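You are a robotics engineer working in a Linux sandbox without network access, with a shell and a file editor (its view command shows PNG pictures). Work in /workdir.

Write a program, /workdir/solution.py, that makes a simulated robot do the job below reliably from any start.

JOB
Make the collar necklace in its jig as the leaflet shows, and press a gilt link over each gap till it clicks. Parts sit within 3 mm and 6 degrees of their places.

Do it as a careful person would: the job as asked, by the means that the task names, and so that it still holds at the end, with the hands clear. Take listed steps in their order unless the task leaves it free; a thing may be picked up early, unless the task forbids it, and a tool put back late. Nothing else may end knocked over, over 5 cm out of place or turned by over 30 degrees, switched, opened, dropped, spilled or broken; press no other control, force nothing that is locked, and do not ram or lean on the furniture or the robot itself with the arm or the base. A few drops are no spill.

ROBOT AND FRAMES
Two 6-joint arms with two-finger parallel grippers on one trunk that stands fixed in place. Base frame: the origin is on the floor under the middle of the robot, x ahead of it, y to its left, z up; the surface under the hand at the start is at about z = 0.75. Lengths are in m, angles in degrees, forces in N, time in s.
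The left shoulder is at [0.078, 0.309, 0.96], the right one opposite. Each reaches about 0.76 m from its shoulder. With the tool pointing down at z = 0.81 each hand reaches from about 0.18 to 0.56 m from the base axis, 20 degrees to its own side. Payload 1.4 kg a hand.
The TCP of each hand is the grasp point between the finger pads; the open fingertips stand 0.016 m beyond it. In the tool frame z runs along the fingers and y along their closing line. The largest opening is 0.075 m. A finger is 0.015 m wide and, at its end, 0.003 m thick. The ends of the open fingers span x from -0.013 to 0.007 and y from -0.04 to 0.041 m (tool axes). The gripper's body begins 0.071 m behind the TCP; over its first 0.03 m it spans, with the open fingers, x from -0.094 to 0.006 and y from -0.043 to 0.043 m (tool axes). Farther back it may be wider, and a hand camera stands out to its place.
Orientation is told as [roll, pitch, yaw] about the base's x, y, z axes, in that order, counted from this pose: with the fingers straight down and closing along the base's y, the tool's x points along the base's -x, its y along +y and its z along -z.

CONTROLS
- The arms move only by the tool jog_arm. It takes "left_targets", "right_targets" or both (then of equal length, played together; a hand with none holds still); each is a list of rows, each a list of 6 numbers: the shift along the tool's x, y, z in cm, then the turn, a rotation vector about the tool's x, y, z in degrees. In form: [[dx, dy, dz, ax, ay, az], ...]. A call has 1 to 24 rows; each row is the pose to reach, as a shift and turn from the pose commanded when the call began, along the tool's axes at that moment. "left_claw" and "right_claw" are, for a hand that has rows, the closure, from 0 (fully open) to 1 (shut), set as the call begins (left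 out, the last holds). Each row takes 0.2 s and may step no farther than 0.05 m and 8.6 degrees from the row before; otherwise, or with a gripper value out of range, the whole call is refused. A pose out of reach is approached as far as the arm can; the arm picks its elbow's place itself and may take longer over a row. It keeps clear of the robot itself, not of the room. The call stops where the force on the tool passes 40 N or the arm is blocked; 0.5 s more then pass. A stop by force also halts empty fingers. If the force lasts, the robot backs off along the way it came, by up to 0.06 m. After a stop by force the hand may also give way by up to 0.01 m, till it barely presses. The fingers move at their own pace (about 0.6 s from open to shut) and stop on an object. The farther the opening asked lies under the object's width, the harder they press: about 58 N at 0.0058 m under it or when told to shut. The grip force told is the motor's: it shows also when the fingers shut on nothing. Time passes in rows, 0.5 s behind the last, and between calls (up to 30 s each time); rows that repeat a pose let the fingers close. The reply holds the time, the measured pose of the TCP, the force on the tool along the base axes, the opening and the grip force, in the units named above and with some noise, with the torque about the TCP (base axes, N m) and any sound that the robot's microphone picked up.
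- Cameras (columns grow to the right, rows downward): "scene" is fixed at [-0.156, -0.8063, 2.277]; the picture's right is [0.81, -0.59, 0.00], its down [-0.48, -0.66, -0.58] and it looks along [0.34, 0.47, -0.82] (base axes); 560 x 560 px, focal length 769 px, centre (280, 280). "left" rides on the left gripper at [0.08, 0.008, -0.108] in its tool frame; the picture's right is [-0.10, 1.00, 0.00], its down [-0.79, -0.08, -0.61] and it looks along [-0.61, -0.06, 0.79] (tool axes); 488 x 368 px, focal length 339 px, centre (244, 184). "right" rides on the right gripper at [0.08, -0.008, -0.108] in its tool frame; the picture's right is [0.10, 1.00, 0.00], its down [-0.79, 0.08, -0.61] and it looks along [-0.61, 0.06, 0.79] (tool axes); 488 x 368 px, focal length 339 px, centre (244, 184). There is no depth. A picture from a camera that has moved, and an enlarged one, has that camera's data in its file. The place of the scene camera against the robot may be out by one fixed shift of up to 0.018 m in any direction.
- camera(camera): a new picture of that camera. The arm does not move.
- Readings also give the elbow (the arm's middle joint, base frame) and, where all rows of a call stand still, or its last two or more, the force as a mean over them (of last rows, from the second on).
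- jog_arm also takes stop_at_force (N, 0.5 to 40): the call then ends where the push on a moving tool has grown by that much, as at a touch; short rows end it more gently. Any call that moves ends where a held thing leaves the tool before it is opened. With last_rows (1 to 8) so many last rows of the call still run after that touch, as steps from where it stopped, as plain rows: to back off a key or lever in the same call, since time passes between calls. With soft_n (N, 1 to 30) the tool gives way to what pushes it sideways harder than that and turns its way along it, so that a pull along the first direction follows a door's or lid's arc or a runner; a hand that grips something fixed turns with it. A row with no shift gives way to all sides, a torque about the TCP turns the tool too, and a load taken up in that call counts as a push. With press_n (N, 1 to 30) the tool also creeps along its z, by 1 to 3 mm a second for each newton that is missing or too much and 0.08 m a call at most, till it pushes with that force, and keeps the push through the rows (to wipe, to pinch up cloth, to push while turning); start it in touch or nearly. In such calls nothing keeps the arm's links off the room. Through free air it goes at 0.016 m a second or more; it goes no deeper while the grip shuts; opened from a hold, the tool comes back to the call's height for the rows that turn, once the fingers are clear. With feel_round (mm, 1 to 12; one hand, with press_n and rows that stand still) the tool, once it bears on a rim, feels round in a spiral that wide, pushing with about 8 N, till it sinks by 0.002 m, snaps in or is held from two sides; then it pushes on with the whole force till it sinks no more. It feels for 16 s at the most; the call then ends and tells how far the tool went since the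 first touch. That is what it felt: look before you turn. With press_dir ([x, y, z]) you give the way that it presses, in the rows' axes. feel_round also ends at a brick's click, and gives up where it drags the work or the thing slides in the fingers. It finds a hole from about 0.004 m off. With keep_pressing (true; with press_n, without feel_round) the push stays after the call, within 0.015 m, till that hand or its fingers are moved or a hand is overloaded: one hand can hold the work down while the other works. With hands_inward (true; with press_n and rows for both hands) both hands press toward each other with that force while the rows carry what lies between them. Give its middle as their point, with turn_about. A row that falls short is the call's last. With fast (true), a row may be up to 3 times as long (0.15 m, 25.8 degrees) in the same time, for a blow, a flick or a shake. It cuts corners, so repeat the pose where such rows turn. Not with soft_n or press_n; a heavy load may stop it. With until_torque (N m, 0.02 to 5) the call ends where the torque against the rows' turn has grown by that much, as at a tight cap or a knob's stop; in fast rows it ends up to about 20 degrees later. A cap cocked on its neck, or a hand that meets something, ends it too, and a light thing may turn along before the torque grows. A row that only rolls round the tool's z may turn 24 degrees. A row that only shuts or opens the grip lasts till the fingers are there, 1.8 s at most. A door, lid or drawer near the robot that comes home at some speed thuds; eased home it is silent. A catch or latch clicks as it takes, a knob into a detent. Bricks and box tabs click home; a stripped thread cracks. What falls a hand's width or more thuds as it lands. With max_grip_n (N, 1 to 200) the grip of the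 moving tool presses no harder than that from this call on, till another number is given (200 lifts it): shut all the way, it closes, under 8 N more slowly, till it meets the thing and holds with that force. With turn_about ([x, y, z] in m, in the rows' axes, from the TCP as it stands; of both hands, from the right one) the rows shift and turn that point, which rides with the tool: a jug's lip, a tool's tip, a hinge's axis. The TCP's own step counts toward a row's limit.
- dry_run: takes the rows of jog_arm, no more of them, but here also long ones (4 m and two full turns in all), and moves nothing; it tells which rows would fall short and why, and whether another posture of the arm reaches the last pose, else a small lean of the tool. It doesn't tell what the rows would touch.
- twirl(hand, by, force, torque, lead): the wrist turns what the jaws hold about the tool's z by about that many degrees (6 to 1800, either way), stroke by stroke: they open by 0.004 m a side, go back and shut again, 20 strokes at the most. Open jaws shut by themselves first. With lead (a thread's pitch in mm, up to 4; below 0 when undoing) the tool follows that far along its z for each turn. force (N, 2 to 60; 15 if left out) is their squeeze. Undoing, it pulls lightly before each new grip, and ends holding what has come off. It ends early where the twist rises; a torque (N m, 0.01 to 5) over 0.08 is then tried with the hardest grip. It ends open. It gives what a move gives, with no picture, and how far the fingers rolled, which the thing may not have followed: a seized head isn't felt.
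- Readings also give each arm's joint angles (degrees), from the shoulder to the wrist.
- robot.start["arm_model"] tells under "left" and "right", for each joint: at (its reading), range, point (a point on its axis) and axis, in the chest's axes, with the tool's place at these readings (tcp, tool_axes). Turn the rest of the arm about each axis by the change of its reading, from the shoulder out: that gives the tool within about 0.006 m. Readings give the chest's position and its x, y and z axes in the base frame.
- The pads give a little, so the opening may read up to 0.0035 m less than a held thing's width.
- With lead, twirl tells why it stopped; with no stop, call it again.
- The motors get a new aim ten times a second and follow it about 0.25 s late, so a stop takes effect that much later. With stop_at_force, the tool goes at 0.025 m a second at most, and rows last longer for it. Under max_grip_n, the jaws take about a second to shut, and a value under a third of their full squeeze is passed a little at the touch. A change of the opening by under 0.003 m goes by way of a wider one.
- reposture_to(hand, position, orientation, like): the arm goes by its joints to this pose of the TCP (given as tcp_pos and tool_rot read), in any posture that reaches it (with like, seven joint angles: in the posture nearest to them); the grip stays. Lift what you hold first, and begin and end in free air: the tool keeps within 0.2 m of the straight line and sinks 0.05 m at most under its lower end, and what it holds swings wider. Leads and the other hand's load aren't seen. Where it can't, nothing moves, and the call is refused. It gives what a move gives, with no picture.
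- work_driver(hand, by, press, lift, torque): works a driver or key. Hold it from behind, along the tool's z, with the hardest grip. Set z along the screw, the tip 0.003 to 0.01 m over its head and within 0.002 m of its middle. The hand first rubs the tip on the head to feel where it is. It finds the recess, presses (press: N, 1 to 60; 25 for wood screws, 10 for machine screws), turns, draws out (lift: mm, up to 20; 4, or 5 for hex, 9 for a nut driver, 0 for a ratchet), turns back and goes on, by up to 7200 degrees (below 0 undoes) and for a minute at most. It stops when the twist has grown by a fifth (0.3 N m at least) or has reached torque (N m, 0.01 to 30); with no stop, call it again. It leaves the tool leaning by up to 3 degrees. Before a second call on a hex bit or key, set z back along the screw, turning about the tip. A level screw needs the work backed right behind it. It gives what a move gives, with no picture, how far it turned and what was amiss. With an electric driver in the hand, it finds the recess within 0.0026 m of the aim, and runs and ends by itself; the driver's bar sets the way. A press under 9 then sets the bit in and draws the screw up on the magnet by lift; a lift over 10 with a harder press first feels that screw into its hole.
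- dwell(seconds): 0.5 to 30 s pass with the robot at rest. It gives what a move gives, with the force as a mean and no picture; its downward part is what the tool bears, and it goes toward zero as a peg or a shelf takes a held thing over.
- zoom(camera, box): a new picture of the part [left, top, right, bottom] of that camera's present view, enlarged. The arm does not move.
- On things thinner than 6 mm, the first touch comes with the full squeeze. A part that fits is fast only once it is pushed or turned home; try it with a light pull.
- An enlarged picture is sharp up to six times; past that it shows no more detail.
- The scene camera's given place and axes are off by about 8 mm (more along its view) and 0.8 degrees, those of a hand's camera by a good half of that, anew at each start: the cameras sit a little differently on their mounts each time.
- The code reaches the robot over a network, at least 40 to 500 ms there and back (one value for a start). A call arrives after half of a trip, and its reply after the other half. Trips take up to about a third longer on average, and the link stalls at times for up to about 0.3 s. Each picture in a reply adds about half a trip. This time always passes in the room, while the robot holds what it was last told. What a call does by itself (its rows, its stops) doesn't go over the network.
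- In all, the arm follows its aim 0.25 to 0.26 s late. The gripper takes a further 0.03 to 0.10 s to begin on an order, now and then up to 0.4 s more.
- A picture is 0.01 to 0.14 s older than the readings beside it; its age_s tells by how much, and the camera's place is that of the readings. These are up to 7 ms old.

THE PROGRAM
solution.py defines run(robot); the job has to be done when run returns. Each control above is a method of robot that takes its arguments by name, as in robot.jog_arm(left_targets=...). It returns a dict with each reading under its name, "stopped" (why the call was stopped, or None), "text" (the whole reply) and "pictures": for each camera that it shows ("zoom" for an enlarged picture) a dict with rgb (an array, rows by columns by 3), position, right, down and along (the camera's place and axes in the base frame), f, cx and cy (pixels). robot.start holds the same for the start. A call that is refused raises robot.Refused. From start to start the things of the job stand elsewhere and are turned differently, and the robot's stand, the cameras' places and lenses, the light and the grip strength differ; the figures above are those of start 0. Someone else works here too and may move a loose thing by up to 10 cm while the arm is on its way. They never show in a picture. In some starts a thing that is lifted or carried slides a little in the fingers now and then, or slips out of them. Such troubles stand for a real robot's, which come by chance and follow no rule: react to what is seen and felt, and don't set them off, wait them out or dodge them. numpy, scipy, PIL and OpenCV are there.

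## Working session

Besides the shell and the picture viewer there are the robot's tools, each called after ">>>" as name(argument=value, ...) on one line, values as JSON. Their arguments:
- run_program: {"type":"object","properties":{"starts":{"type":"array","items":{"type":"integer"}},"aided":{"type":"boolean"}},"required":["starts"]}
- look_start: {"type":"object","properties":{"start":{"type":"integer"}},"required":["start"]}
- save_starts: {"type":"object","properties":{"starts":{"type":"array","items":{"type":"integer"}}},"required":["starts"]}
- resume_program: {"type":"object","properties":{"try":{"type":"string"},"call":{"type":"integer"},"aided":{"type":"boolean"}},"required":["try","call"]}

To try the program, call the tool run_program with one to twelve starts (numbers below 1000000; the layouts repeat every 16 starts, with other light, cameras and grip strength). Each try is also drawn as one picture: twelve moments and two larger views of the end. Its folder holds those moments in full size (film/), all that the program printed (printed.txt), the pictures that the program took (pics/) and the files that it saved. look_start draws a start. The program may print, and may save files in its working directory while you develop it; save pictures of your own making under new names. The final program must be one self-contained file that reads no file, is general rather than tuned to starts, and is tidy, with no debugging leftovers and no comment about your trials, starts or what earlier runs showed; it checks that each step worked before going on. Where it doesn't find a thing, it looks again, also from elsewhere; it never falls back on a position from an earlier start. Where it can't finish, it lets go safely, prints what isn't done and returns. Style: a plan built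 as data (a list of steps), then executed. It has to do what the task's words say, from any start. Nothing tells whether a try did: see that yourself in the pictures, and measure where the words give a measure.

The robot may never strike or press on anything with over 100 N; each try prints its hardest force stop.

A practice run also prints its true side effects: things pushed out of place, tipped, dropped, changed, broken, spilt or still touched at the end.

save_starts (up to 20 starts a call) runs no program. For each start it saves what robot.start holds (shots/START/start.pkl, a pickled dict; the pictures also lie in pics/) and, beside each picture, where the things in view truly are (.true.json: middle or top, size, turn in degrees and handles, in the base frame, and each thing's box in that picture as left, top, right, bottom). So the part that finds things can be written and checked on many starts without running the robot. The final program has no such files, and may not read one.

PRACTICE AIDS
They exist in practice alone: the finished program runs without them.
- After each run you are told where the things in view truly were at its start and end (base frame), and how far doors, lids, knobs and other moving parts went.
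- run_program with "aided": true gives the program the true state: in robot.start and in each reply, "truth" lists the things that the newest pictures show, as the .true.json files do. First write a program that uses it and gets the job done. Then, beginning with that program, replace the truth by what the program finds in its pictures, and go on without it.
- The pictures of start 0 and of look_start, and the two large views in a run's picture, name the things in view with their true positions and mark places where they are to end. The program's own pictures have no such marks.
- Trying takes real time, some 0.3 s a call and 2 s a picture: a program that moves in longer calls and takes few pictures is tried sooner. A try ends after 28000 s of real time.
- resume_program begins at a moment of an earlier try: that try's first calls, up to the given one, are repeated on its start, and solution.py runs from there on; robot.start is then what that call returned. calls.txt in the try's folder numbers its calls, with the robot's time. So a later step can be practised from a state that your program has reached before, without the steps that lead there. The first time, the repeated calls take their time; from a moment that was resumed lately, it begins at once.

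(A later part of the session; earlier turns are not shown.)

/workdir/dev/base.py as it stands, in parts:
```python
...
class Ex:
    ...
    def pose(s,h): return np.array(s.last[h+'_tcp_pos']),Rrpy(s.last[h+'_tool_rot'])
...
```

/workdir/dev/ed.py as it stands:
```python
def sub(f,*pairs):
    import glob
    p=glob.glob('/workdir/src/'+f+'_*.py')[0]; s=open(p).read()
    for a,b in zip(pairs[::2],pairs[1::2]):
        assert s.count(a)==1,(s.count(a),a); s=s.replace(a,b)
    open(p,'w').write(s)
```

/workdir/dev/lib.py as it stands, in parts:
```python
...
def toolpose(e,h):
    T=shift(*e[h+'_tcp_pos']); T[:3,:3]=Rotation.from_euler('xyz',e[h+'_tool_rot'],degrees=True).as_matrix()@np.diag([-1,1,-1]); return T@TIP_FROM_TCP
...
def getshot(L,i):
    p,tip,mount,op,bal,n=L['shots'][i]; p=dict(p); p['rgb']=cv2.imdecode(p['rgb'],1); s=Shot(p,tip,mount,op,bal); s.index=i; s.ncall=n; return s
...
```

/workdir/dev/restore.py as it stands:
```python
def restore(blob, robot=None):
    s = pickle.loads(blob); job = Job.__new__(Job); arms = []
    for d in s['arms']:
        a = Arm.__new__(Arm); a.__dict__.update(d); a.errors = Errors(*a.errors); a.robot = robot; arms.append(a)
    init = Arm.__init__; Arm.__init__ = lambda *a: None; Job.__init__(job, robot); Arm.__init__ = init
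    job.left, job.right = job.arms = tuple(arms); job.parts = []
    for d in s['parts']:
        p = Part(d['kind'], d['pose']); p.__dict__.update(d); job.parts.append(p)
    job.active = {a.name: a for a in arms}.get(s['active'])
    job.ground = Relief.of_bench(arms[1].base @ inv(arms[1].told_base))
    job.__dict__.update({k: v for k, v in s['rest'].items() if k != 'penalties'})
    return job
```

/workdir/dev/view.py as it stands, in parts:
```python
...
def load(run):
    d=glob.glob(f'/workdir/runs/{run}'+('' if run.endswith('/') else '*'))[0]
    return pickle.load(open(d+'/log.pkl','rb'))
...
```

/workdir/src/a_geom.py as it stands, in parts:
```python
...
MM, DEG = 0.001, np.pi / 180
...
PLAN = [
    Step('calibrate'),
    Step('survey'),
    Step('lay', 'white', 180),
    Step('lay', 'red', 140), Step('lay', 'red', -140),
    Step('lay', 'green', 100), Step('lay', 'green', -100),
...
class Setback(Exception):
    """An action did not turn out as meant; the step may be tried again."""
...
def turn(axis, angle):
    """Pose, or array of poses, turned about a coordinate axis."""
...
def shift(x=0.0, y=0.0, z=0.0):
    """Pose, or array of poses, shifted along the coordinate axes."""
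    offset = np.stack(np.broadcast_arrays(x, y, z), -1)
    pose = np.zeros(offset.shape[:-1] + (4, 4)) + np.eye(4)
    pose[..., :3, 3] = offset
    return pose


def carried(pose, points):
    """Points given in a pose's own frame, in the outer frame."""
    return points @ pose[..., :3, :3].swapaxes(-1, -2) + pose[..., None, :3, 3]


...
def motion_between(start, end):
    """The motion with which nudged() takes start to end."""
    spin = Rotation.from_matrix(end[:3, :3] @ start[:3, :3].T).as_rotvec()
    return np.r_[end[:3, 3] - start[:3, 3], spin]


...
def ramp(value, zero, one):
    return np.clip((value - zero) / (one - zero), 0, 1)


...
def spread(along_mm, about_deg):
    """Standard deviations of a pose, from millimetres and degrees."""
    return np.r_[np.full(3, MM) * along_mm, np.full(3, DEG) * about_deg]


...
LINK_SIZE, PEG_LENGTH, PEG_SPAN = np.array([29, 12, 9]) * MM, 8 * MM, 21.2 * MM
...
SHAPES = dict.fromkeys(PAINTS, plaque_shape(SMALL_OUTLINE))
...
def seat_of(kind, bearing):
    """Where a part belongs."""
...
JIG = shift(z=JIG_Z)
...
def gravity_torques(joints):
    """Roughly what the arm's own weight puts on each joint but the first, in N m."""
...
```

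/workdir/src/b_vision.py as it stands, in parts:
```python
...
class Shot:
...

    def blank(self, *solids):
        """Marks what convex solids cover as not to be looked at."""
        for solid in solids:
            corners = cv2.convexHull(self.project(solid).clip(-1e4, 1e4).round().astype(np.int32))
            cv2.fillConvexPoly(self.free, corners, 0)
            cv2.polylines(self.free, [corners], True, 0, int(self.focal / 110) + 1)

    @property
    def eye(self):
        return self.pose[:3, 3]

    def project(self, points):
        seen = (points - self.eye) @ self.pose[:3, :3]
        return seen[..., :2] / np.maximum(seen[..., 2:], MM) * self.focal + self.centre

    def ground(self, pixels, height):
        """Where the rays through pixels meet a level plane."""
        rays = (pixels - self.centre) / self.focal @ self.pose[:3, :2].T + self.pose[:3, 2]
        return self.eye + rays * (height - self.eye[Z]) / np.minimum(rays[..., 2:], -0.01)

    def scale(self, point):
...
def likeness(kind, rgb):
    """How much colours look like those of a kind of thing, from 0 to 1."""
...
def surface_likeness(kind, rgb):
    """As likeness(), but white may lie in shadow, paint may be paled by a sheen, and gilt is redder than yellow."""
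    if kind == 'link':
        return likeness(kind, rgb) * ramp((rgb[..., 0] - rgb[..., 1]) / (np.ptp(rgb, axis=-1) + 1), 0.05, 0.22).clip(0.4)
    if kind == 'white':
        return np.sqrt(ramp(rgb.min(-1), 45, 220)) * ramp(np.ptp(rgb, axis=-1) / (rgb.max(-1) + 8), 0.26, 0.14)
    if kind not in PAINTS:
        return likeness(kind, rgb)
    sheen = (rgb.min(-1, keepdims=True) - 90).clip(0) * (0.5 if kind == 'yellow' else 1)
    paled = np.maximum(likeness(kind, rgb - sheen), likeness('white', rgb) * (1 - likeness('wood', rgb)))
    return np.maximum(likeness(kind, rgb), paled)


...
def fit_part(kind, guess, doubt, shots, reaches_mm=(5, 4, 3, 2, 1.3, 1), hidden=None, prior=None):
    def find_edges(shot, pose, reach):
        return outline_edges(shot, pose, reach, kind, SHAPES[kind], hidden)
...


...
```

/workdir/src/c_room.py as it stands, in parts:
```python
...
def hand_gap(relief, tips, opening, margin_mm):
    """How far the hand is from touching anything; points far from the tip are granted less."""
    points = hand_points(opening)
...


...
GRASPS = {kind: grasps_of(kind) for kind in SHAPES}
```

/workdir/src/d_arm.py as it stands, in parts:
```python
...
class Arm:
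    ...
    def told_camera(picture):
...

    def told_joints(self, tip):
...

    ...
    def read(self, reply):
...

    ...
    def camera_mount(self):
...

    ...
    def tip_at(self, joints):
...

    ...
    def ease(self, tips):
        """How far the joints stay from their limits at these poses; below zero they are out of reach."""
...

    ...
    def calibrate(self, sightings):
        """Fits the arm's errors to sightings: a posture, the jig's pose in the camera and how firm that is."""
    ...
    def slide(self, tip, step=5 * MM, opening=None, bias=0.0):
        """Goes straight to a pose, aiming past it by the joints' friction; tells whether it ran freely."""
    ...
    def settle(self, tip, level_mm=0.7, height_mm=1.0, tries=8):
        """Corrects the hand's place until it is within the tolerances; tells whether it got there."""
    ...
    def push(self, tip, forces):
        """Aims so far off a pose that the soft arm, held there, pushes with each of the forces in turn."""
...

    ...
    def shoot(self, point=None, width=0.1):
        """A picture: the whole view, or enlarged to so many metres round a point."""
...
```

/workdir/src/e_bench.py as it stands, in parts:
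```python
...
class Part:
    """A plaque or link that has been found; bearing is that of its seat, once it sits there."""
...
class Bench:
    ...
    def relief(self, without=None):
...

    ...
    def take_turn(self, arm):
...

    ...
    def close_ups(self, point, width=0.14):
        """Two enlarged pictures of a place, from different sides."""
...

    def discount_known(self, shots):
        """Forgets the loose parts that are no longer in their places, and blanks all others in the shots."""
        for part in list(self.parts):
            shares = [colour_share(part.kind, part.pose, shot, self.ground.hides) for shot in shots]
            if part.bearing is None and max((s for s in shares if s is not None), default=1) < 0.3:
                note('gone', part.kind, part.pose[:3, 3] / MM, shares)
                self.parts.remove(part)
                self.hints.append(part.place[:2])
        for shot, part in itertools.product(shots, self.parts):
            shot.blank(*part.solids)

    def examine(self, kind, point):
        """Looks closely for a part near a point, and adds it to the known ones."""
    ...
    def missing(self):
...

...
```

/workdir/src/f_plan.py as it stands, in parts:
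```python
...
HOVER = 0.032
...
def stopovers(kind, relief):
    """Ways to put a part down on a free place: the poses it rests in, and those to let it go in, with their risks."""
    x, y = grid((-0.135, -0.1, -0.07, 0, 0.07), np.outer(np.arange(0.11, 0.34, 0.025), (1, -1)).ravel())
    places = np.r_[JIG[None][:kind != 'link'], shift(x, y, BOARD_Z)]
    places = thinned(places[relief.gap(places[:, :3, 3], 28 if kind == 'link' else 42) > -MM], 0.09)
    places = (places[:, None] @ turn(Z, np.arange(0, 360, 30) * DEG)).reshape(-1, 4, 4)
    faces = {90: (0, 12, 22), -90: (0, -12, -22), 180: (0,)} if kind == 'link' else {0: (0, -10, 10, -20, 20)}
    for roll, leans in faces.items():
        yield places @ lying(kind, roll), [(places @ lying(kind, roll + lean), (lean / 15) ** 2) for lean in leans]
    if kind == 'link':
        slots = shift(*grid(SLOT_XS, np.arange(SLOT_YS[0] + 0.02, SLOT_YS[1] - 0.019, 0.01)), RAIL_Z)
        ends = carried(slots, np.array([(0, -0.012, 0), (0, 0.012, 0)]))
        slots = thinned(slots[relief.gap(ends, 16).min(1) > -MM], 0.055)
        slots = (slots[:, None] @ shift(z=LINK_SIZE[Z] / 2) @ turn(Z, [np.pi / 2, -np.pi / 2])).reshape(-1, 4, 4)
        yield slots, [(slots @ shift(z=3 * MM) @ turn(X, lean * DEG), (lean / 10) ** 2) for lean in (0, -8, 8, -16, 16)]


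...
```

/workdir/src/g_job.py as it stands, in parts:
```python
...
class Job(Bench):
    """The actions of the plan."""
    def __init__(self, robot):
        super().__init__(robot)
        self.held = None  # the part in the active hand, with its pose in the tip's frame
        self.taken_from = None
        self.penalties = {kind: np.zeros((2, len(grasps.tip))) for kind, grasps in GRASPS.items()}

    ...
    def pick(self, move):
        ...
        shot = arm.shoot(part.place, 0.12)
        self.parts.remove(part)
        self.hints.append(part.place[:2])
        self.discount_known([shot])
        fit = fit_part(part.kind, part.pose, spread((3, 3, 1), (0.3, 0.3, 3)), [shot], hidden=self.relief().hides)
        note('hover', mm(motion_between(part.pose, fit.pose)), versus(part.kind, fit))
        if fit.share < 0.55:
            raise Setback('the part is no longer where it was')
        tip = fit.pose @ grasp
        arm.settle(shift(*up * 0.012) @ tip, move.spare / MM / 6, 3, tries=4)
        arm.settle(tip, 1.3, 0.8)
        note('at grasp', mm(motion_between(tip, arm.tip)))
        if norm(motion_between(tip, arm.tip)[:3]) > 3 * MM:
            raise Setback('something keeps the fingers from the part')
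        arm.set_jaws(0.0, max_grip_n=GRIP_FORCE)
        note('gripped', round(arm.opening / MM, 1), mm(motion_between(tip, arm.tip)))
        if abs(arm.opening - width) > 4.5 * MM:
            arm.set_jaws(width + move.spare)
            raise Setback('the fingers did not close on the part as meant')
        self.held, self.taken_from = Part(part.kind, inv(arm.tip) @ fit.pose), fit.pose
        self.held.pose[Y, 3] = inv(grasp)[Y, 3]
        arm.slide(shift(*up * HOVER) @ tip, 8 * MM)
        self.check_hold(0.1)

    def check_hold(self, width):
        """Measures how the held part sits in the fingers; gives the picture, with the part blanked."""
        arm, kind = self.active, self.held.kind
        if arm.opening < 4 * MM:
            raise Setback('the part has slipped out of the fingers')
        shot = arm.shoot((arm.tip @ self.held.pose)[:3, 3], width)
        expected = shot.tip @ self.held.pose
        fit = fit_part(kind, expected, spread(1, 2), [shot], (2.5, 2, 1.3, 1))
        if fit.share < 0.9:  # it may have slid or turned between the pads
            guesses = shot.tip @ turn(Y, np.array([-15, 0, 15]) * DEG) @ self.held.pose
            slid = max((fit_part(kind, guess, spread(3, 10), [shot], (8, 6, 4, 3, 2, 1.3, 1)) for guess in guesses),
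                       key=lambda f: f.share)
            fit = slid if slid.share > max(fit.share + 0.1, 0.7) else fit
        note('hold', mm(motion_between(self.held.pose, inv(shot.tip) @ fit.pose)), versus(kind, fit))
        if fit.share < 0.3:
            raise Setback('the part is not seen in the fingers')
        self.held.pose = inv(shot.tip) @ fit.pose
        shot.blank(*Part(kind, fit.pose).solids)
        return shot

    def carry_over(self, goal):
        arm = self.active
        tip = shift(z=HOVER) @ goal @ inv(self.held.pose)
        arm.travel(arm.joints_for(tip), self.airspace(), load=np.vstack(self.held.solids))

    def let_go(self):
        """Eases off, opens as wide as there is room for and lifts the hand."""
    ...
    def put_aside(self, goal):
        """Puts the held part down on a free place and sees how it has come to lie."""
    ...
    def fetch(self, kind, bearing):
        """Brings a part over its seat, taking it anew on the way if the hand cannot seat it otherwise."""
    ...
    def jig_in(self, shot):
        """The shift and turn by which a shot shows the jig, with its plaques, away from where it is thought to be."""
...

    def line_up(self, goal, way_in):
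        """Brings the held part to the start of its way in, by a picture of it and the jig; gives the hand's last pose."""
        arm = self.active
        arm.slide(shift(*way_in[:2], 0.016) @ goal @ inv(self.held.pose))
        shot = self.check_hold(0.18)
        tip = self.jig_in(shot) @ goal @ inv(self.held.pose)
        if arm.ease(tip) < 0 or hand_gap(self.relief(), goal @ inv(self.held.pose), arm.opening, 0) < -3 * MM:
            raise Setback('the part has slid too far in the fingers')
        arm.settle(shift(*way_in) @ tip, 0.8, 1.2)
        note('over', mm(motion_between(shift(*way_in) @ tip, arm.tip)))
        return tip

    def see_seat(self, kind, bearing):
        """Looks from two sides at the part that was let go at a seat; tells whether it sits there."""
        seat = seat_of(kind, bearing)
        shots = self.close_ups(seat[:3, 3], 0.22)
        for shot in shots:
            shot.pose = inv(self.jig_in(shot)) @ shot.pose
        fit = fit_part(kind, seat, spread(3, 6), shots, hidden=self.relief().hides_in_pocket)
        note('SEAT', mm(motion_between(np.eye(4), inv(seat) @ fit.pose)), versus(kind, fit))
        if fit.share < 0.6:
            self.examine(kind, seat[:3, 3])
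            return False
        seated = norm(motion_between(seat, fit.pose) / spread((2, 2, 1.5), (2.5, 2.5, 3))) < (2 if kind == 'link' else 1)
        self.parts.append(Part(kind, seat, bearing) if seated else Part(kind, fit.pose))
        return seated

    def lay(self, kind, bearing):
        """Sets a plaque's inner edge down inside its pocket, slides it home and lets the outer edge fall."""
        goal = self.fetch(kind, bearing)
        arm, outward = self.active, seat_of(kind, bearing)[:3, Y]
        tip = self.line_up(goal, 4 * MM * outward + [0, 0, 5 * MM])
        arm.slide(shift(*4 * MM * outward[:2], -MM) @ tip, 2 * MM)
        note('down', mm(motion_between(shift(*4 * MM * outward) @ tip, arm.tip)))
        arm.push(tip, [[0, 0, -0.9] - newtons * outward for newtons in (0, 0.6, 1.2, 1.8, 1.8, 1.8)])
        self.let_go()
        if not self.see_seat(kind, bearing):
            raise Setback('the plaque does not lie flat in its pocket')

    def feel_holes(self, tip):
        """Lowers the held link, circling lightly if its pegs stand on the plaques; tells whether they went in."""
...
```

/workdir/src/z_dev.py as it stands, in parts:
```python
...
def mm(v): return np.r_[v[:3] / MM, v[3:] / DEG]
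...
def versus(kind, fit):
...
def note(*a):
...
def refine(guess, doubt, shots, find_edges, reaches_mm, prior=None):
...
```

View /workdir/pics/a.png

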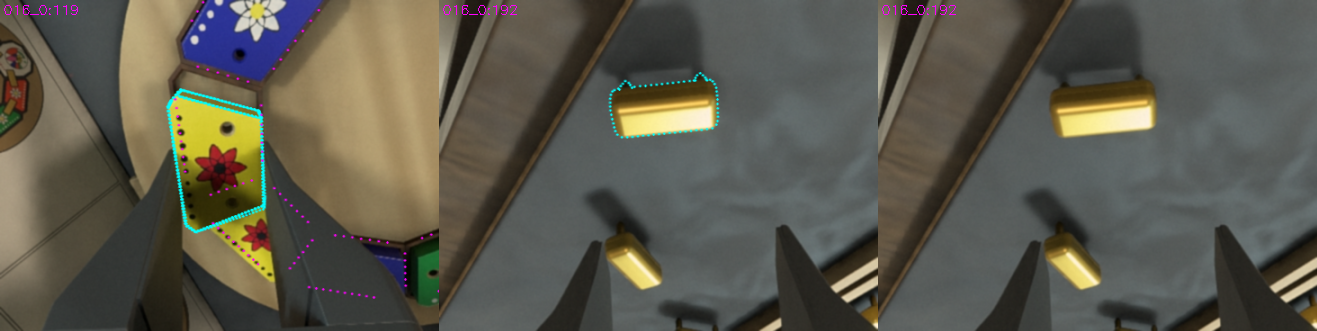

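```bash
cd /workdir; f() { grep -v "REPLY None \['stops" runs/$1/notes.txt | awk -F'[[/]' -v a=$2 -v b=$3 '$2>=a && $2<=b' ; }; f 016_start2 800 1011 | grep -E "STEP|MOVE|examine" | cut -c1-175; f 016_start6 527 545 | cut -c1-170; f 016_start7 690 705 | grep -E "MOVE|hold|jig|down|push" | cut -c1-170;  f 016_start7 950 981 | grep -vE "jig|hover|grasp" | cut -c1-170; head -3 runs/016_start0/notes.txt | cut -c1-200
```

```text
[811/216] examine link [ 90. -305. 776.] share 0.95/126 at [ 90.2 -306.6 772. ] tilt 0 err [ 1.2 -0.6 -0. ] yaw 0.3 truetilt 0
[811/216] MOVE link -40 from [ 90. -307. 772.] up 1.00 cost 0.4 right g516 w29+14 p-25>-25 final
[834/221] STEP join link -80 cpu 101
[834/221] MOVE link -80 from [ -8. -185. 763.] up -1.00 cost 22.9 right g361 w29+14 p-0>-0 via [ 0. 185. 762.] up -1.00
[858/226] examine link [ 0. 185. 762.] share 0.88/131 at [ -2.3 185.1 762.7] tilt 180 err [ 35.7 120.1 -16.3] yaw -10.5 truetilt 0
[858/226] MOVE link -80 from [ -2. 185. 763.] up -1.00 cost 16.9 right g674 w29+14 p-50>28 via [-135. -210. 764.] up -0.21
[880/231] examine link [-135. -210. 764.] share 0.90/153 at [-136.1 -215.9 763.7] tilt 90 err [49.8 36.1 5.7] yaw 87.7 truetilt 0
[880/231] MOVE link -80 from [-136. -216. 764.] up 0.00 cost 10.0 right g471 w29+14 p20>-54 via [ 90. -305. 776.] up 0.96
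[904/236] examine link [ 90. -305. 776.] share 0.92/127 at [ 111.9 -307.4 762.5] tilt 180 err [165.9 -61.4 0.5] yaw 8.6 truetilt 180
[904/236] MOVE link -80 from [ 112. -307. 763.] up -1.00 cost 17.7 right g676 w29+14 p-45>23 via [-135. -210. 764.] up -0.37
[922/241] examine link [-135. -210. 764.] share 0.85/152 at [-136.5 -213.2 763.1] tilt 90 err [49.3 38.8 5.1] yaw 86.0 truetilt 0
[922/241] MOVE link -80 from [-136. -213. 763.] up 0.00 cost 10.6 right g114 w29+14 p20>-54 via [ 90. -305. 776.] up 0.96
[947/246] examine link [ 90. -305. 776.] share 0.78/130 at [ 109.4 -308.3 764.6] tilt 180 err [163.4 -62.3 2.6] yaw 6.2 truetilt 180
[947/246] MOVE link -80 from [ 109. -308. 765.] up -1.00 cost 16.8 right g674 w29+14 p-50>28 via [-135. -210. 764.] up -0.21
[966/251] examine link [-135. -210. 764.] share 0.83/153 at [-135.1 -211.3 763.8] tilt 90 err [50.8 40.7 5.8] yaw 88.3 truetilt 0
[966/251] MOVE link -80 from [-135. -211. 764.] up 0.00 cost 9.8 right g471 w29+14 p20>-54 via [ 90. -305. 776.] up 0.96
[988/256] examine link [ 90. -305. 776.] share 0.75/148 at [ 107.8 -306.6 766.4] tilt 107 err [158. -60.6 1.5] yaw 22.6 truetilt 180
[988/256] MOVE link -80 from [ 108. -307. 766.] up -0.29 cost 14.9 right g436 w29+14 p2>-15 via [ 0. 185. 764.] up 0.00
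[1011/261] examine link [ 0. 185. 764.] share 0.88/151 at [ -1.1 187.2 764.4] tilt 90 err [ 40.4 120.3 -18.6] yaw 10.9 truetilt 0
[1011/261] MOVE link -80 from [ -1. 187. 764.] up 0.00 cost 7.6 right g120 w29+14 p30>-52 via [ 90. -305. 776.] up 0.99
[528/154] hold [ 1. -0.5 -1.5 5.2 12.6 2.9] share 0.96/47 at [-38.4 65.2 801.1] tilt 13 err [ 0.3 0.6 -1.8] yaw 0.7 truetilt 19
[528/154] jig [-0.1 -0.4 -0.3 -0.1 0.1 0. ] 241 279
[529/154] over [-0.4 0.4 0. 0.3 -0.1 0. ]
[530/154] down [-0.6 -0. 6.1 0.1 -0. -0.1]
[531/154] push [-1. 0.2 -3.3 0.1 0.2 0.1] [-0.6 -0.9 0.2]
[532/154] pressed [ 0.2 1.5 -3.8 0.2 -0.1 -0.1] [0.8 0.9 7.7]
[533/154] REPLY None ['heard: snap'] [ 1.8 1.3 13. ]
[533/154] pressed [ 0.5 1.9 -5.5 0.4 -0.3 -0.1] [ 1.8 1.3 13. ]
[540/156] jig [-0.4 0.9 -0.6 0. 0.1 -0. ] 282 337
[540/156] jig [ 0.2 -0. -0.6 -0.2 -0.2 -0.3] 436 499
[540/156] SEAT [ 1.4 -0.1 1.3 -3.2 8.9 -1.4] share 0.66/125 at [-36.7 66.4 786.6] tilt 9 err [ 1.9 -0.1 -0.3] yaw -1.9 truetilt 0
[540/156] SETBACK join link 120 the link does not sit on the plaques
[540/156] MOVE link 120 from [-37. 66. 787.] up 0.99 cost 2.1 left g801 w12+14 p-11>-20 final
[543/157] hover [0. 0. 0. 0. 0. 0.] share 0.00/0 at [-36.7 66.4 786.6] tilt 9 err [ 1.9 -0.1 -0.3] yaw -1.9 truetilt 0
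[543/157] SETBACK join link 120 the part is no longer where it was
[694/195] jig [ 0.5 1.7 0.4 0.2 -0. -0.1] 316 437
[694/195] jig [ 0.2 1.9 -0.2 -0.1 -0. -0.1] 272 340
[694/195] MOVE link 0 from [ 102. -158. 773.] up 0.98 cost 4.5 right g786 w12+14 p-39>-50 final
[702/197] hold [ 0.1 0.1 1.4 -4.7 9.2 -0.6] share 0.96/48 at [ 99.3 -153.6 799.9] tilt 21 err [ 1.2 0.5 -1.8] yaw 2.0 truetilt 11
[705/198] hold [-0.5 0.2 -0.1 0.1 -0.4 -0.8] share 0.96/45 at [ 75.9 -1. 800.1] tilt 1 err [ 0. 2. -2.9] yaw 4.1 truetilt 11
[705/198] jig [ 0.2 -0.4 -0.7 0. -0.1 -0.3] 213 385
[950/248] hold [ 0.1 -0.2 -0.4 -0.4 -1.1 0.5] share 0.93/50 at [ -30.7 -306.4 802.4] tilt 1 err [ 1.4 -1.4 -0.6] yaw -0.2 truetilt 0
[953/249] hold [ -1.6 0.1 2.4 4. -14.8 1.5] share 0.99/50 at [ 14.4 -73.3 799.7] tilt 15 err [-0.5 3.7 -3.2] yaw -3.6 truetilt 1
[958/249] over [ 0.6 0.4 0.9 0.2 -0.2 0. ]
[959/249] down [ 1.5 0.8 4.6 0.2 -0.2 0.1]
[960/249] push [ 1.4 0.8 -1.2 0.2 -0.1 0.1] [-2.2 -1.4 0.1]
[962/250] hold [ 0.1 0.2 -0.1 -0.3 -0.8 -0.6] share 0.98/50 at [ 12.3 -75.4 798. ] tilt 1 err [-0.7 1.7 -3. ] yaw -1.3 truetilt 16
[964/250] over [ 0.2 -0. -0.9 -0.2 0.1 0.2]
[965/250] down [0.1 0.8 4.4 0.1 0. 0. ]
[966/250] push [ 0.7 1.4 -2.4 0.2 0. 0.2] [-3.2 -1.6 0.8]
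[967/250] pressed [ 2.8 -0.8 -1.8 -0.3 -0.8 -0.2] [3.1 2.4 8.6]
[968/250] pressed [ 4.1 -1.2 -2.9 -0.5 -1.7 -0.1] [-0.6 -0.6 8.5]
[975/252] SEAT [-1.7 -2. 1. 0.1 0.1 -0.3] share 0.05/118 at [ 14.5 -72.5 786.3] tilt 0 err [-1.5 -7.5 -4.7] yaw 16.7 truetilt 90
[979/254] examine link [ 13. -75. 785.] share 0.91/51 at [ 16.3 -61.5 787.1] tilt 90 err [ 1.2 -0.4 0.1] yaw 0.3 truetilt 90
[979/254] SETBACK join link -80 the link does not sit on the plaques
[979/254] MOVE link -80 from [ 16. -62. 787.] up -0.00 cost 14.5 right g635 w29+14 p5>5 via [-135. 110. 764.] up 0.00
[981/255] SETBACK join link -80 the part is no longer where it was
[0/0] STEP calibrate None None cpu 0
[37/14] left [-436.9 3.9 -3. 0.5 -1. -0.3] [-0. -0.2 2.4 4.5 0.7 0.9] [1.9 1. 1.2 0.1 0.1 0.1]
[71/28] right [-471.9 -0.3 1.5 -0.3 -0.4 -0.2] [-0. -0. 0.2 -2.7 -0.5 0.3] [0.3 0.4 0.2 0.1 0.1 0.1]
```

```bash
cd /workdir/dev; python3 - <<'E'
from ed import sub
sub('b','''    @property
    def eye(self):''','''    def seen_from(self, frame):
        """The same picture, with the camera's pose told in another frame."""
        shot = copy.copy(self)
        shot.pose = inv(frame) @ self.pose
        return shot

    @property
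    def eye(self):''',
'''        return likeness(kind, rgb) * ramp((rgb[..., 0] - rgb[..., 1]) / (np.ptp(rgb, axis=-1) + 1), 0.05, 0.22).clip(0.4)''',
'''        redness = (rgb[..., 0] - rgb[..., 1]) / (np.ptp(rgb, axis=-1) + 1)
        return likeness(kind, rgb) * ramp(redness, 0.05, 0.22).clip(0.4)''')
sub('e','''and blanks all others in the shots."""''','''and blanks the known ones in the shots."""''',
'''        for shot, part in itertools.product(shots, self.parts):
            shot.blank(*part.solids)

    def examine''','''        self.blank_known(shots)

    def blank_known(self, shots):
        """Seated parts stay in view unless their like is sought, since something may have fallen on them."""
        for shot, part in itertools.product(shots, self.parts):
            if part.bearing is None or part.kind in self.missing():
                shot.blank(*part.solids)

    def examine''','''            for shot, part in itertools.product(shots, self.parts):
                shot.blank(*part.solids)
''','''            self.blank_known(shots)
''','''    @property
    def solids(self):''','''    @property
    def bottom(self):
        return np.vstack(self.solids)[:, Z].min()

    @property
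    def solids(self):''')
p='/workdir/src/g_job.py'; s=open(p).read()
a=s.index('    def check_hold'); b=s.index('    def carry_over')
s=s[:a]+'''    def check_hold(self, width):
        """Measures how the held part sits in the fingers; gives the picture, with the part blanked."""
        arm, kind, before = self.active, self.held.kind, self.held.pose
        if arm.opening < 4 * MM:
            raise Setback('the part has slipped out of the fingers')
        shot = arm.shoot((arm.tip @ before)[:3, 3], width)
        views = [shot.seen_from(shot.tip)]
        fit = fit_part(kind, before, spread((1, 0.5, 1), (1, 2, 1)), views, (2.5, 2, 1.3, 1))
        if fit.share < 0.9:  # it may have slid or turned between the pads
            slid = max((fit_part(kind, guess, spread((3, 0.5, 3), (1, 8, 1)), views, (8, 6, 4, 3, 2, 1.3, 1))
                        for guess in turn(Y, np.array([0, -15, 15]) * DEG) @ before), key=lambda f: f.matched)
            fit = slid if slid.matched > 1.12 * fit.matched and slid.share > max(fit.share, 0.65) else fit
        note('hold', mm(motion_between(before, fit.pose)), versus(kind, fit._replace(pose=shot.tip @ fit.pose)))
        if fit.share < 0.3:
            raise Setback('the part is not seen in the fingers')
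        self.held.pose = fit.pose
        shot.blank(*Part(kind, shot.tip @ fit.pose).solids)
        return shot

'''+s[b:]
a=s.index('    def line_up')
s=s[:a]+'''    def line_up(self, goal, way_in):
        """Brings the held part to the start of its way in, by a picture of it and the jig; gives the hand's last pose."""
        arm = self.active
        arm.slide(shift(*way_in[:2], HOVER) @ goal @ inv(self.held.pose))
        shot = self.check_hold(0.18)
        tip = self.jig_in(shot) @ goal @ inv(self.held.pose)
        if arm.ease(tip) < 0 or hand_gap(self.relief(), goal @ inv(self.held.pose), arm.opening, 0) < -3 * MM:
            raise Setback('the part has slid too far in the fingers')
        arm.settle(shift(*way_in) @ tip, 0.8, 1.2)
        note('over', mm(motion_between(shift(*way_in) @ tip, arm.tip)))
        return tip

    def see_seat(self, kind, bearing, tolerance):
        """Looks from two sides at the part that was let go at a seat; tells whether it sits there."""
        seat, corners = seat_of(kind, bearing), SHAPES[kind].solids[0]
        shots = [shot.seen_from(self.jig_in(shot)) for shot in self.close_ups(seat[:3, 3], 0.22)]
        fit = fit_part(kind, seat, spread(3, 5), shots, hidden=self.relief().hides_in_pocket)
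        note('SEAT', mm(motion_between(np.eye(4), inv(seat) @ fit.pose)), versus(kind, fit))
        seated = fit.share > 0.5 and norm(carried(fit.pose, corners) - carried(seat, corners), axis=1).max() < tolerance
        return seated, fit

    def lay(self, kind, bearing):
        """Sets a plaque's inner edge down inside its pocket, slides it home and lets the outer edge fall."""
        goal, seat = self.fetch(kind, bearing), seat_of(kind, bearing)
        arm, sideways, outward = self.active, seat[:3, X], seat[:3, Y]
        tip = self.line_up(goal, 4 * MM * outward + [0, 0, 5 * MM])
        arm.slide(shift(*4 * MM * outward[:2], -MM) @ tip, 2 * MM)
        note('down', mm(motion_between(shift(*4 * MM * outward) @ tip, arm.tip)))
        shove = -np.outer([0.4, 0.7, 1, 1, 1, 1, 1], outward) + np.outer([0, 0.25, 0.25, -0.25, -0.25, 0, 0], sideways)
        for newtons in (1.6, 3.5):
            if (tip - arm.tip)[:3, 3] @ outward < 3 * MM:
                arm.push(tip, newtons * shove - [0, 0, 0.6])
        self.let_go()
        seated, fit = self.see_seat(kind, bearing, 2.2 * MM)
        self.enter(kind, bearing, seated, fit)

    def enter(self, kind, bearing, seated, fit):
        if seated:
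            self.parts.append(Part(kind, seat_of(kind, bearing), bearing))
            return
        if fit.share > 0.7:
            self.parts.append(Part(kind, fit.pose))
        else:
            self.examine(kind, seat_of(kind, bearing)[:3, 3])
        raise Setback('the part does not sit in its place')

    def feel_holes(self, tip):
        """Lowers the held link, circling lightly if its pegs stand on the plaques; tells whether they went in."""
        arm, rows = self.active, np.arange(24)
        arm.slide(shift(z=3 * MM) @ tip, 1.5 * MM)
        note('down', mm(motion_between(tip, arm.tip)))
        if arm.tip[Z, 3] - tip[Z, 3] > 4 * MM:
            sway = np.interp(rows, (0, 12, 22), (0.1, 0.7, 0))
            arm.push(shift(z=6 * MM) @ tip, np.c_[sway * np.cos(rows), sway * np.sin(rows), -0.7 - 0.04 * rows])
        return arm.tip[Z, 3] - tip[Z, 3] < 4 * MM

    def press_home(self):
        """Presses down, harder if need be; tells whether there was a click."""
        arm, clicks, start = self.active, self.active.clicks, self.active.tip
        for depth in (0.02, 0.035):
            if arm.clicks == clicks:
                arm.slide(shift(z=-depth) @ start, 4 * MM)
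                note('pressed', mm(motion_between(start, arm.tip)), arm.force)

    def join(self, kind, bearing):
        """Puts a link's pegs into the holes beside a gap and presses it till it clicks."""
        goal = self.fetch(kind, bearing)
        arm, clicks = self.active, self.active.clicks
        if not any(self.feel_holes(self.line_up(goal, (0, 0, PEG_LENGTH + 2 * MM))) or arm.clicks > clicks
                   for _ in range(3)):
            raise Setback('the pegs do not find the holes')
        self.press_home()
        self.let_go()
        seated, fit = self.see_seat(kind, bearing, 3 * MM)
        self.enter(kind, bearing, seated or arm.clicks > clicks, fit)

    def withdraw(self):
        self.take_turn(None)

    def recover(self):
        """Gets the hand empty and clear after a setback; a part that is still held goes back to where it came from."""
        arm = self.active
        if self.held and arm.opening > 4 * MM:
            taken = self.last_move.part
            back = Part(taken.kind, taken.pose @ GRASPS[taken.kind].tip[self.last_move.grasp] @ self.held.pose)
            self.put_aside(shift(z=taken.bottom - back.bottom) @ back.pose)
        elif self.held:
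            self.held = None
            self.hints.append(arm.tip[:2, 3])

    def shun_last_grasp(self):
        move, self.last_move = self.last_move, None
        if move:
            tips = GRASPS[move.part.kind].tip
            alike = norm((tips - tips[move.grasp])[:, :3, :3], axis=(1, 2)) < 0.15
            self.penalties[move.part.kind][self.arms.index(move.arm), alike] += 1


def run(robot):
    job = Job(robot)
    for step in PLAN:
        note(job, step)
        for _ in range(5):
            try:
                job.recover()
                job.shun_last_grasp()
                getattr(job, step.action)(*(value for value in step[1:] if value is not None))
                job.last_move = None
                break
            except (Setback, robot.Refused) as setback:
                note('SETBACK', *step, setback)
        else:
            return
'''
open(p,'w').write(s)
sub('g','self.taken_from = None','self.last_move = None','''        self.held, self.taken_from = Part(part.kind, inv(arm.tip) @ fit.pose), fit.pose
''','''        self.held, part.pose = Part(part.kind, inv(arm.tip) @ fit.pose), fit.pose
''','''        tip = fit.pose @ grasp
''','''        tip, self.last_move = fit.pose @ grasp, move
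''')
sub('f','''        yield slots, [(slots @ shift(z=3 * MM) @ turn(X, lean * DEG), (lean / 10) ** 2) for lean in (0, -8, 8, -16, 16)]''',
'''        yield slots, [(slots @ shift(z=-6 * MM) @ turn(X, lean * DEG) @ shift(z=9 * MM), (lean / 10) ** 2)
                      for lean in (0, -8, 8, -16, 16)]''')
E
cd ..; for r in 2 6 7; do sed -n '/STEP join/,$p' runs/016_start$r/notes.txt | grep -E "\] (down|push|pressed)|snap" | sed -E 's/^\[[0-9/]*\] //; s/REPLY.*snap.*/SNAP/; s/(down|push|pressed) \[ *[-0-9.]+ +[-0-9.]+ +([-0-9.]+)[^]]*\]( \[ *[-0-9.]+ +[-0-9.]+ +([-0-9.]+) *\])?/\1 \2(\4)/' | tr '\n' ' ' | sed 's/down/\n down/g; s/()//g' | paste -sd'|'; done
```

```text
| down 5.9 push 0.1(1.1) | down 5.7 push -0.2(0.9) | down 6. push 0.1(0.4) | down 2.8 SNAP pressed -3.9(11.9) | down 4.1 push -3.4(1.5) SNAP pressed -2.7(12.) | down 3.3 SNAP pressed -3.6(7.5) | down 4. push -4.6(0.1) SNAP pressed -2.4(7.8) | down 3.3 SNAP pressed -3.4(8.9) | down 3.2 SNAP pressed -3.3(9.3) | down 4.8 push -1.3(1.6) | down 4.6 push -1.2(-0.1) | down 4.6 push -1.3(2.2) | down 6.3 push 0.2(1.6) | down 6.1 push 0.1(1.8) | down 5.8 push -0.2(1.7) 
| down 4.1 push -2.8(-0.1) SNAP pressed -2.7(11.5) | down 6. push -1.2(1.4) | down 6.1 push -3.3(0.2) pressed -3.8(7.7) SNAP pressed -5.5(13.) | down 17.8 push 11.7(4.7) | down 17.9 push 11.8(5.9) | down 17.6 push 11.7(6.8) 
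| down 5.1 push -3.4(1.1) SNAP pressed -2.5(8.2) | down 4.8 push -1.3(1.6) | down 7.5 push -3.2(0.4) pressed -2.7(5.6) pressed -4.(9.2) SNAP | down 3. pressed -1.7(5.7) | down 3.2 SNAP pressed -2.9(7.5) | down 7.3 push 2.2(0.8) | down 7.3 push 1.2(1.6) | down 4.3 push -5.(0.1) pressed -1.6(5.9) pressed -2.1(9.9) | down 7.5 push -4.1(0.5) SNAP pressed -2.4(7.4) | down 6.7 push 0.9(2.5) | down 5.5 push -0.1(1.5) | down 6.3 push -0.1(2.) | down 4.6 push -1.2(0.1) | down 4.4 push -2.4(0.8) pressed -1.8(8.6) pressed -2.9(8.5) 
```

```bash
cd /workdir/dev; cat > t26.py <<'E'
from lib import *
def sightings(L,job,arm):
    out=[]
    for f in L['fits']:
        if f['who']!='search_jig' or not f['matched']>max(50,.5*f['n']): continue
        p,tip,mount,op,bal,n=L['shots'][f['shots'][0]]
        if L['calls'][n-1][1]['camera']!=arm.name: continue
        q=arm.told_joints(arm.told_camera(p)@inv(arm.told_mount))
        out.append((f['shots'][0],q,inv(f['cams'][0])@f['pose'],f))
    return out
if __name__=='__main__':
    L=load('016_start0/'); job=restore(L['states'][1][2]); arm=job.left
    print(arm.errors.sag/DEG,arm.errors.camera/DEG,mm(motion_between(arm.told_mount,arm.mount)))
    for i,q,K,f in sightings(L,job,arm): print(i,(q/DEG).round(),mm(motion_between(JIG,arm.tip_at(q)@arm.camera_mount@K)).round(1),round(f['matched']),f['n'])
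    for f in L['fits']:
        p,tip,mount,op,bal,n=L['shots'][f['shots'][0]]
        if f['who']=='jig_in' and L['calls'][n-1][1]['camera']==arm.name: print((arm.told_joints(arm.told_camera(p)@inv(arm.told_mount))/DEG).round(),mm(motion_between(JIG,f['pose'])).round(1),round(f['matched']))
E
python3 t26.py | sed 's/  */ /g'; grep -h -E "\] (left|right) " ../runs/01[3456]*/notes.txt | sed 's/.*\[//' | paste -sd' '
```

```text
[ 0.05 -0.13 0.05 0.28 0.06] [ 0.07 -0.14 -0.53] [-3.61 -4.78 3.68 0. 0. -0. ]
0 [-33. -11. 116. 52. 4. 5.] [-0.8 -0.6 0.4 -0. 0.1 -0.3] 92 175
1 [-51. 61. 40. 78. -18. 77.] [-0.9 -0.7 -0.3 0.2 0.1 -0.2] 142 151
2 [ -25. 47. 56. 72. 18. -106.] [ 1.1 -0.8 0.5 -0.2 0.3 0.1] 144 154
3 [-5. 26. 74. 73. 30. 78.] [ 0.2 0.3 0.4 -0. 0.1 0. ] 213 214
7 [-63. 23. 88. 57. -29. -83.] [-0.2 0. 0.3 -0.1 -0.1 -0.1] 197 203
8 [-36. 32. 88. 40. 12. 103.] [ 0.2 0.2 -1.3 -0.2 0. 0.2] 142 146
9 [-41. 19. 121. 1. -12. -69.] [-0.7 -0.5 0.1 0. -0.1 -0.1] 151 152
10 [-26. 61. 42. 72. 26. 32.] [ 6.4 -2.7 3.6 -0.2 -0.3 0.2] 151 152
11 [ -9. -11. 120. 39. 25. 78.] [-0.3 0.5 -0.5 0. -0.1 -0.1] 213 213
12 [-54. 54. 42. 80. -26. -50.] [-1.1 -0.7 0.1 0.2 0.1 -0.1] 166 169
13 [-23. 34. 97. 22. 29. 1.] [ 0.2 0.2 -0.3 0. 0.1 0.1] 158 160
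[-33. 44. 82. 55. -0. -84.] [-2.4 0.6 -2.2 -0. 0.3 0. ] 96
[-29. 41. 77. 60. 5. -65.] [-2.5 -0.3 -1.9 -0. 0.3 -0.2] 128
[-36. 18. 113. 20. 3. 1.] [ 0.1 -0.4 -0.8 -0.1 -0.1 -0.3] 260
[-46. 54. 62. 49. 7. 2.] [-0.3 -1.4 -1. 0. 0.1 -0.1] 92
[-59. 55. 52. 64. -12. 48.] [ 0.5 -0.1 -0.3 -0. 0.1 -0.1] 116
[-60. 57. 49. 65. -31. -31.] [ 0.3 -0.1 0.1 0. 0. -0. ] 141
[-29. 54. 63. 61. -4. -40.] [ 0.6 0.4 -2. 0.1 0.2 -0.1] 96
[-26. 58. 46. 75. 3. -32.] [ 1.6 -0.7 -1.1 0.1 0.2 -0.1] 106
[-16. 45. 76. 51. 31. 17.] [ 1.1 -0.3 -0.8 0.1 0.2 -0.1] 361
[-46. 55. 61. 39. -6. -37.] [ 0.9 -1.8 -1. 0. -0.1 -0.1] 86
[-35. 55. 53. 59. 11. -80.] [ 1.2 -1.8 -1.2 -0.3 0.1 -0.2] 269
[-33. 59. 49. 53. 29. -2.] [ 2.5 -2.4 -0.6 0. -0. -0. ] 87
[-31. 55. 59. 50. -6. -1.] [ 2. -0.1 -1.8 0.1 0. -0.1] 92
[-39. 66. 32. 76. -13. 38.] [ 5.7 -3.4 0.4 0.3 -0. -0.1] 360
[-23. 58. 46. 74. 24. 92.] [ 3.5 -1.9 0. 0.1 0.4 -0.1] 480
[-48. 68. 38. 60. -8. 100.] [ 2.4 -2.2 -1.2 0.2 0. -0.2] 91
[-50. 60. 43. 61. -8. 87.] [ 2.1 -1.5 0.1 0.1 -0. -0.1] 233
[-52. 54. 58. 40. -23. 11.] [ 1.9 -1. -0.4 0.1 -0.2 0.1] 150
[-32. 55. 61. 39. 8. 37.] [ 1.6 -1. -1.1 0.1 0. 0. ] 203
[-41. 64. 35. 68. -11. 66.] [ 3.4 -3.5 -1.3 0.1 -0.2 -0.1] 320
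[-43. 62. 43. 58. -29. -12.] [ 1.8 -1.7 -0.3 0. 0. -0.1] 141
[ -29. 70. 35. 62. 8. -100.] [ 6.2 -5.6 -0.9 -0.1 -0. -0.1] 148
[-27. 61. 40. 62. 11. -86.] [ 4.3 -4.2 -0.1 -0.1 -0. -0.1] 276
[-24. 64. 37. 54. 27. -9.] [ 4.3 0.3 3.8 -0.2 -0.2 0.4] 109
1.41 1.05 0.93 0.16 0.08 0.09] 0.33 0.31 0.14 0.09 0.08 0.05] 0.45 0.58 0.41 0.11 0.12 0.08] 0.46 0.38 0.26 0.13 0.07 0.1 ] 1.6 1. 0.9 0.1 0.1 0.1] 0.4 0.3 0.3 0.1 0. 0.1] 0.6 0.4 0.3 0.1 0.1 0.1] 0.3 0.3 0.2 0.1 0.1 0. ] 0.3 0.4 0.3 0.1 0.1 0.1] 0.4 0.3 0.2 0.2 0. 0.1] 0.3 0.3 0.2 0.1 0.1 0.1] 0.5 0.3 0.3 0.1 0.1 0.1] 1.6 0.9 1.3 0.2 0.1 0.1] 0.4 0.4 0.2 0.1 0.1 0.1] 0.5 0.4 0.3 0.1 0.1 0.1] 0.3 0.3 0.2 0.1 0.1 0.1] 0.4 0.4 0.2 0.1 0.1 0.1] 0.3 0.3 0.3 0.1 0. 0.1] 0.4 0.3 0.2 0.1 0.1 0.1] 0.4 0.3 0.4 0.1 0.1 0.1] 1.9 1. 1.2 0.1 0.1 0.1] 0.3 0.4 0.2 0.1 0.1 0.1] 0.5 0.2 0.3 0.1 0.1 0.1] 0.3 0.2 0.2 0.1 0. 0. ] 0.3 0.2 0.2 0.1 0.1 0.1] 0.3 0.3 0.3 0.1 0. 0.1] 0.4 0.3 0.4 0.1 0.1 0.1] 0.4 0.3 0.3 0.1 0.1 0.1]
```

```bash
cd /workdir/dev; cat > t27.py <<'E'
from t26 import *
L=load('016_start0/'); job=restore(L['states'][1][2]); arm=job.left
S=[]
for i,q,K,f in sightings(L,job,arm):
    s=getshot(L,i); s.pose=f['cams'][0]; fit=refine(f['pose'],spread(30,10),[s],rim_edges,(1.5,1.2)); S.append((i,(q,inv(s.pose)@fit.pose,fit.stiffness)))
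    n=L['shots'][i][5]; r=L['calls'][n-2][2]; print(i,L['shots'][i][0].get('age_s'),mm(motion_between(toolpose(r,'left'),arm.told_camera(L['shots'][i][0])@inv(arm.told_mount))).round(1),r['left_joint angles'],(q/DEG).round(1))
for drop in ((1,12),(10,),(1,12,2)):
    arm.calibrate([s for i,s in S if i not in drop]); print(drop,mm(arm.errors.base),arm.errors.joints/DEG,arm.errors.sag/DEG)
    for i,(q,K,_) in S: print(i,round(q[1:4].sum()/DEG),gravity_torques(q+arm.errors.joints).round(2)[2:4],mm(motion_between(JIG,arm.tip_at(q)@arm.camera_mount@K)).round(1))
E
python3 t27.py | sed 's/  */ /g'
```

```text
0 0.043 [ 0.1 -0.6 0.2 0. -0. 0. ] [32.5, -11.2, 0.0, 116.4, 51.9, 85.4, -5.3] [-32.6 -11.1 116.3 51.9 4.5 5.2]
1 0.027 [-0.4 0.4 -0.1 0.1 -0. -0. ] [50.8, 61.7, 0.0, 39.1, 78.4, 108.0, -77.2] [-50.9 61.4 39.6 78.1 -18. 77.2]
2 0.049 [ 0.2 -0.2 -0.2 0. -0. -0. ] [25.0, 46.9, 0.0, 55.8, 71.8, 71.6, 106.0] [ -25. 46.9 55.7 71.9 18.4 -106. ]
3 0.052 [-0.4 -0.6 -0.1 0.1 -0. 0. ] [4.6, 26.1, 0.0, 73.8, 72.7, 59.5, -78.5] [-4.7 25.9 74. 72.5 30.5 78.4]
7 0.054 [ 0.4 -0. 0.1 0. 0.1 -0.1] [63.4, 22.7, 0.0, 87.9, 56.6, 119.4, 83.1] [-63.3 22.8 87.7 56.7 -29.3 -83. ]
8 0.046 [-0.1 0. -0.3 0. -0.1 0. ] [35.8, 32.4, 0.0, 88.2, 39.7, 77.6, -102.6] [-35.9 32.3 88.3 39.6 12.3 102.6]
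9 0.029 [ 0.8 -0.2 0.7 0.1 -0.1 0. ] [41.3, 18.9, 0.0, 120.9, 1.2, 102.2, 68.6] [-41.2 19. 120.6 1.4 -12.1 -68.5]
10 0.03 [-0.1 -0.8 0.6 0. -0.1 -0. ] [26.1, 61.5, 0.0, 41.7, 71.9, 63.5, -32.4] [-26.2 61.4 41.7 71.8 26.4 32.3]
11 0.023 [-0.8 -0.5 -1. 0.1 0.1 0. ] [8.7, -11.3, 0.0, 120.1, 38.8, 65.1, -78.1] [ -8.9 -11.4 120.3 38.7 24.7 78. ]
12 0.052 [ 0.1 0.2 -0.1 0.1 0.1 -0. ] [53.9, 53.7, 0.0, 42.9, 79.3, 116.3, 50.4] [-53.8 54. 42.4 79.6 -26.2 -50.3]
13 0.048 [ 0.1 -0.8 0.3 0.1 0. -0. ] [22.7, 33.4, 0.0, 97.4, 22.0, 60.6, -0.7] [-22.8 33.5 97.2 22.1 29.3 0.6]
(1, 12) [-436.87 5.55 -2.16 0.68 -0.64 -0.45] [-0. -0.17 1.99 4.61 0.69 0.49] [ 0.04 -0.12 -0.13 -0.29 0.02]
0 157 [ 0.45 -0.05] [-0.5 -0.2 0.5 0.1 0.1 -0.3]
1 179 [-0.19 0.26] [-1.6 0.1 -0.6 0.2 0.1 -0.3]
2 175 [-0.01 -0.28] [ 0.2 -0.5 0.1 -0.1 0.5 0.1]
3 172 [ 0.02 -0.26] [0.2 0.5 0.3 0. 0.2 0. ]
7 167 [0.19 0.23] [-0.4 0.4 0.4 -0. -0. -0. ]
8 160 [ 0.44 -0.06] [-0.2 0.2 -1.9 -0.3 0.1 0.1]
9 141 [0.97 0.04] [-0.3 -0.8 0.1 0.1 -0.1 -0. ]
10 175 [-0.11 -0.25] [ 5.3 -2.5 3.2 -0.1 -0.2 0.2]
11 148 [ 0.78 -0.18] [ 0.2 0.7 -0.2 0. -0. -0.2]
12 176 [-0.13 0.22] [-1.5 0.1 -0.2 0.3 0.1 -0.2]
13 153 [ 0.55 -0.29] [ 0. 0.1 -0.5 0. 0.1 0. ]
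(10,) [-436.42 4.28 -3.14 0.56 -0.79 -0.33] [-0. -0.47 2.62 4.53 0.71 0.77] [ 0.05 -0.17 -0.01 -0.04 0.09]
0 157 [ 0.44 -0.05] [-0.5 -0.2 0.2 -0. 0.1 -0.2]
1 179 [-0.2 0.26] [-0.7 -0.4 -0.1 0.1 0.1 -0.2]
2 175 [-0.02 -0.28] [ 0.8 -0.7 0.6 -0.2 0.4 0.2]
3 172 [ 0.01 -0.26] [ 0.4 0.2 0.5 -0. 0.1 0.1]
7 167 [0.18 0.23] [ 0.1 0.7 0.4 -0.1 -0.1 0. ]
8 160 [ 0.44 -0.06] [ 0.2 0.2 -1.4 -0.3 0.1 0.2]
9 141 [0.96 0.04] [-0.5 -0.2 0. 0. -0.1 -0. ]
10 175 [-0.12 -0.25] [ 6.3 -2.7 3.8 -0.2 -0.2 0.2]
11 148 [ 0.77 -0.18] [ 0.1 0.4 -0.5 -0. -0.1 -0.1]
12 176 [-0.14 0.22] [-0.8 -0.1 0.3 0.2 0.1 -0.1]
13 153 [ 0.54 -0.29] [ 0.1 0.2 -0.3 0. 0.1 0.1]
(1, 12, 2) [-438.39 5.48 -1.93 0.66 -0.61 -0.36] [-0. -0.06 0.6 4.6 0.66 0.87] [ 0.06 0.07 -0.19 -1.02 0.04]
0 157 [ 0.49 -0.05] [-0.9 -0. 0.5 0.1 0.2 -0.3]
1 179 [-0.15 0.26] [-1.2 0.6 -1.5 0.4 -0.1 -0.3]
2 175 [ 0.03 -0.28] [-0.8 -1.4 -0.6 -0.4 0.7 0.1]
3 172 [ 0.06 -0.26] [ 0.5 0.4 0.1 -0. 0.2 0. ]
7 167 [0.23 0.23] [-0.4 0.5 0.3 0.1 -0.1 -0. ]
8 160 [ 0.49 -0.06] [-0.2 -0.1 -2.6 -0.2 0. 0.2]
9 141 [1. 0.04] [-0.1 -1.2 0.2 0. -0.1 -0. ]
10 175 [-0.07 -0.25] [ 4.7 -2.5 2. -0.2 -0.1 0.2]
11 148 [ 0.82 -0.18] [ 0.1 0.9 -0.1 0.1 -0.1 -0.1]
12 176 [-0.09 0.22] [-1.5 0.7 -0.9 0.5 0.1 -0.1]
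13 153 [ 0.59 -0.29] [-0.2 -0.3 -0.9 -0. 0.2 -0.1]
```

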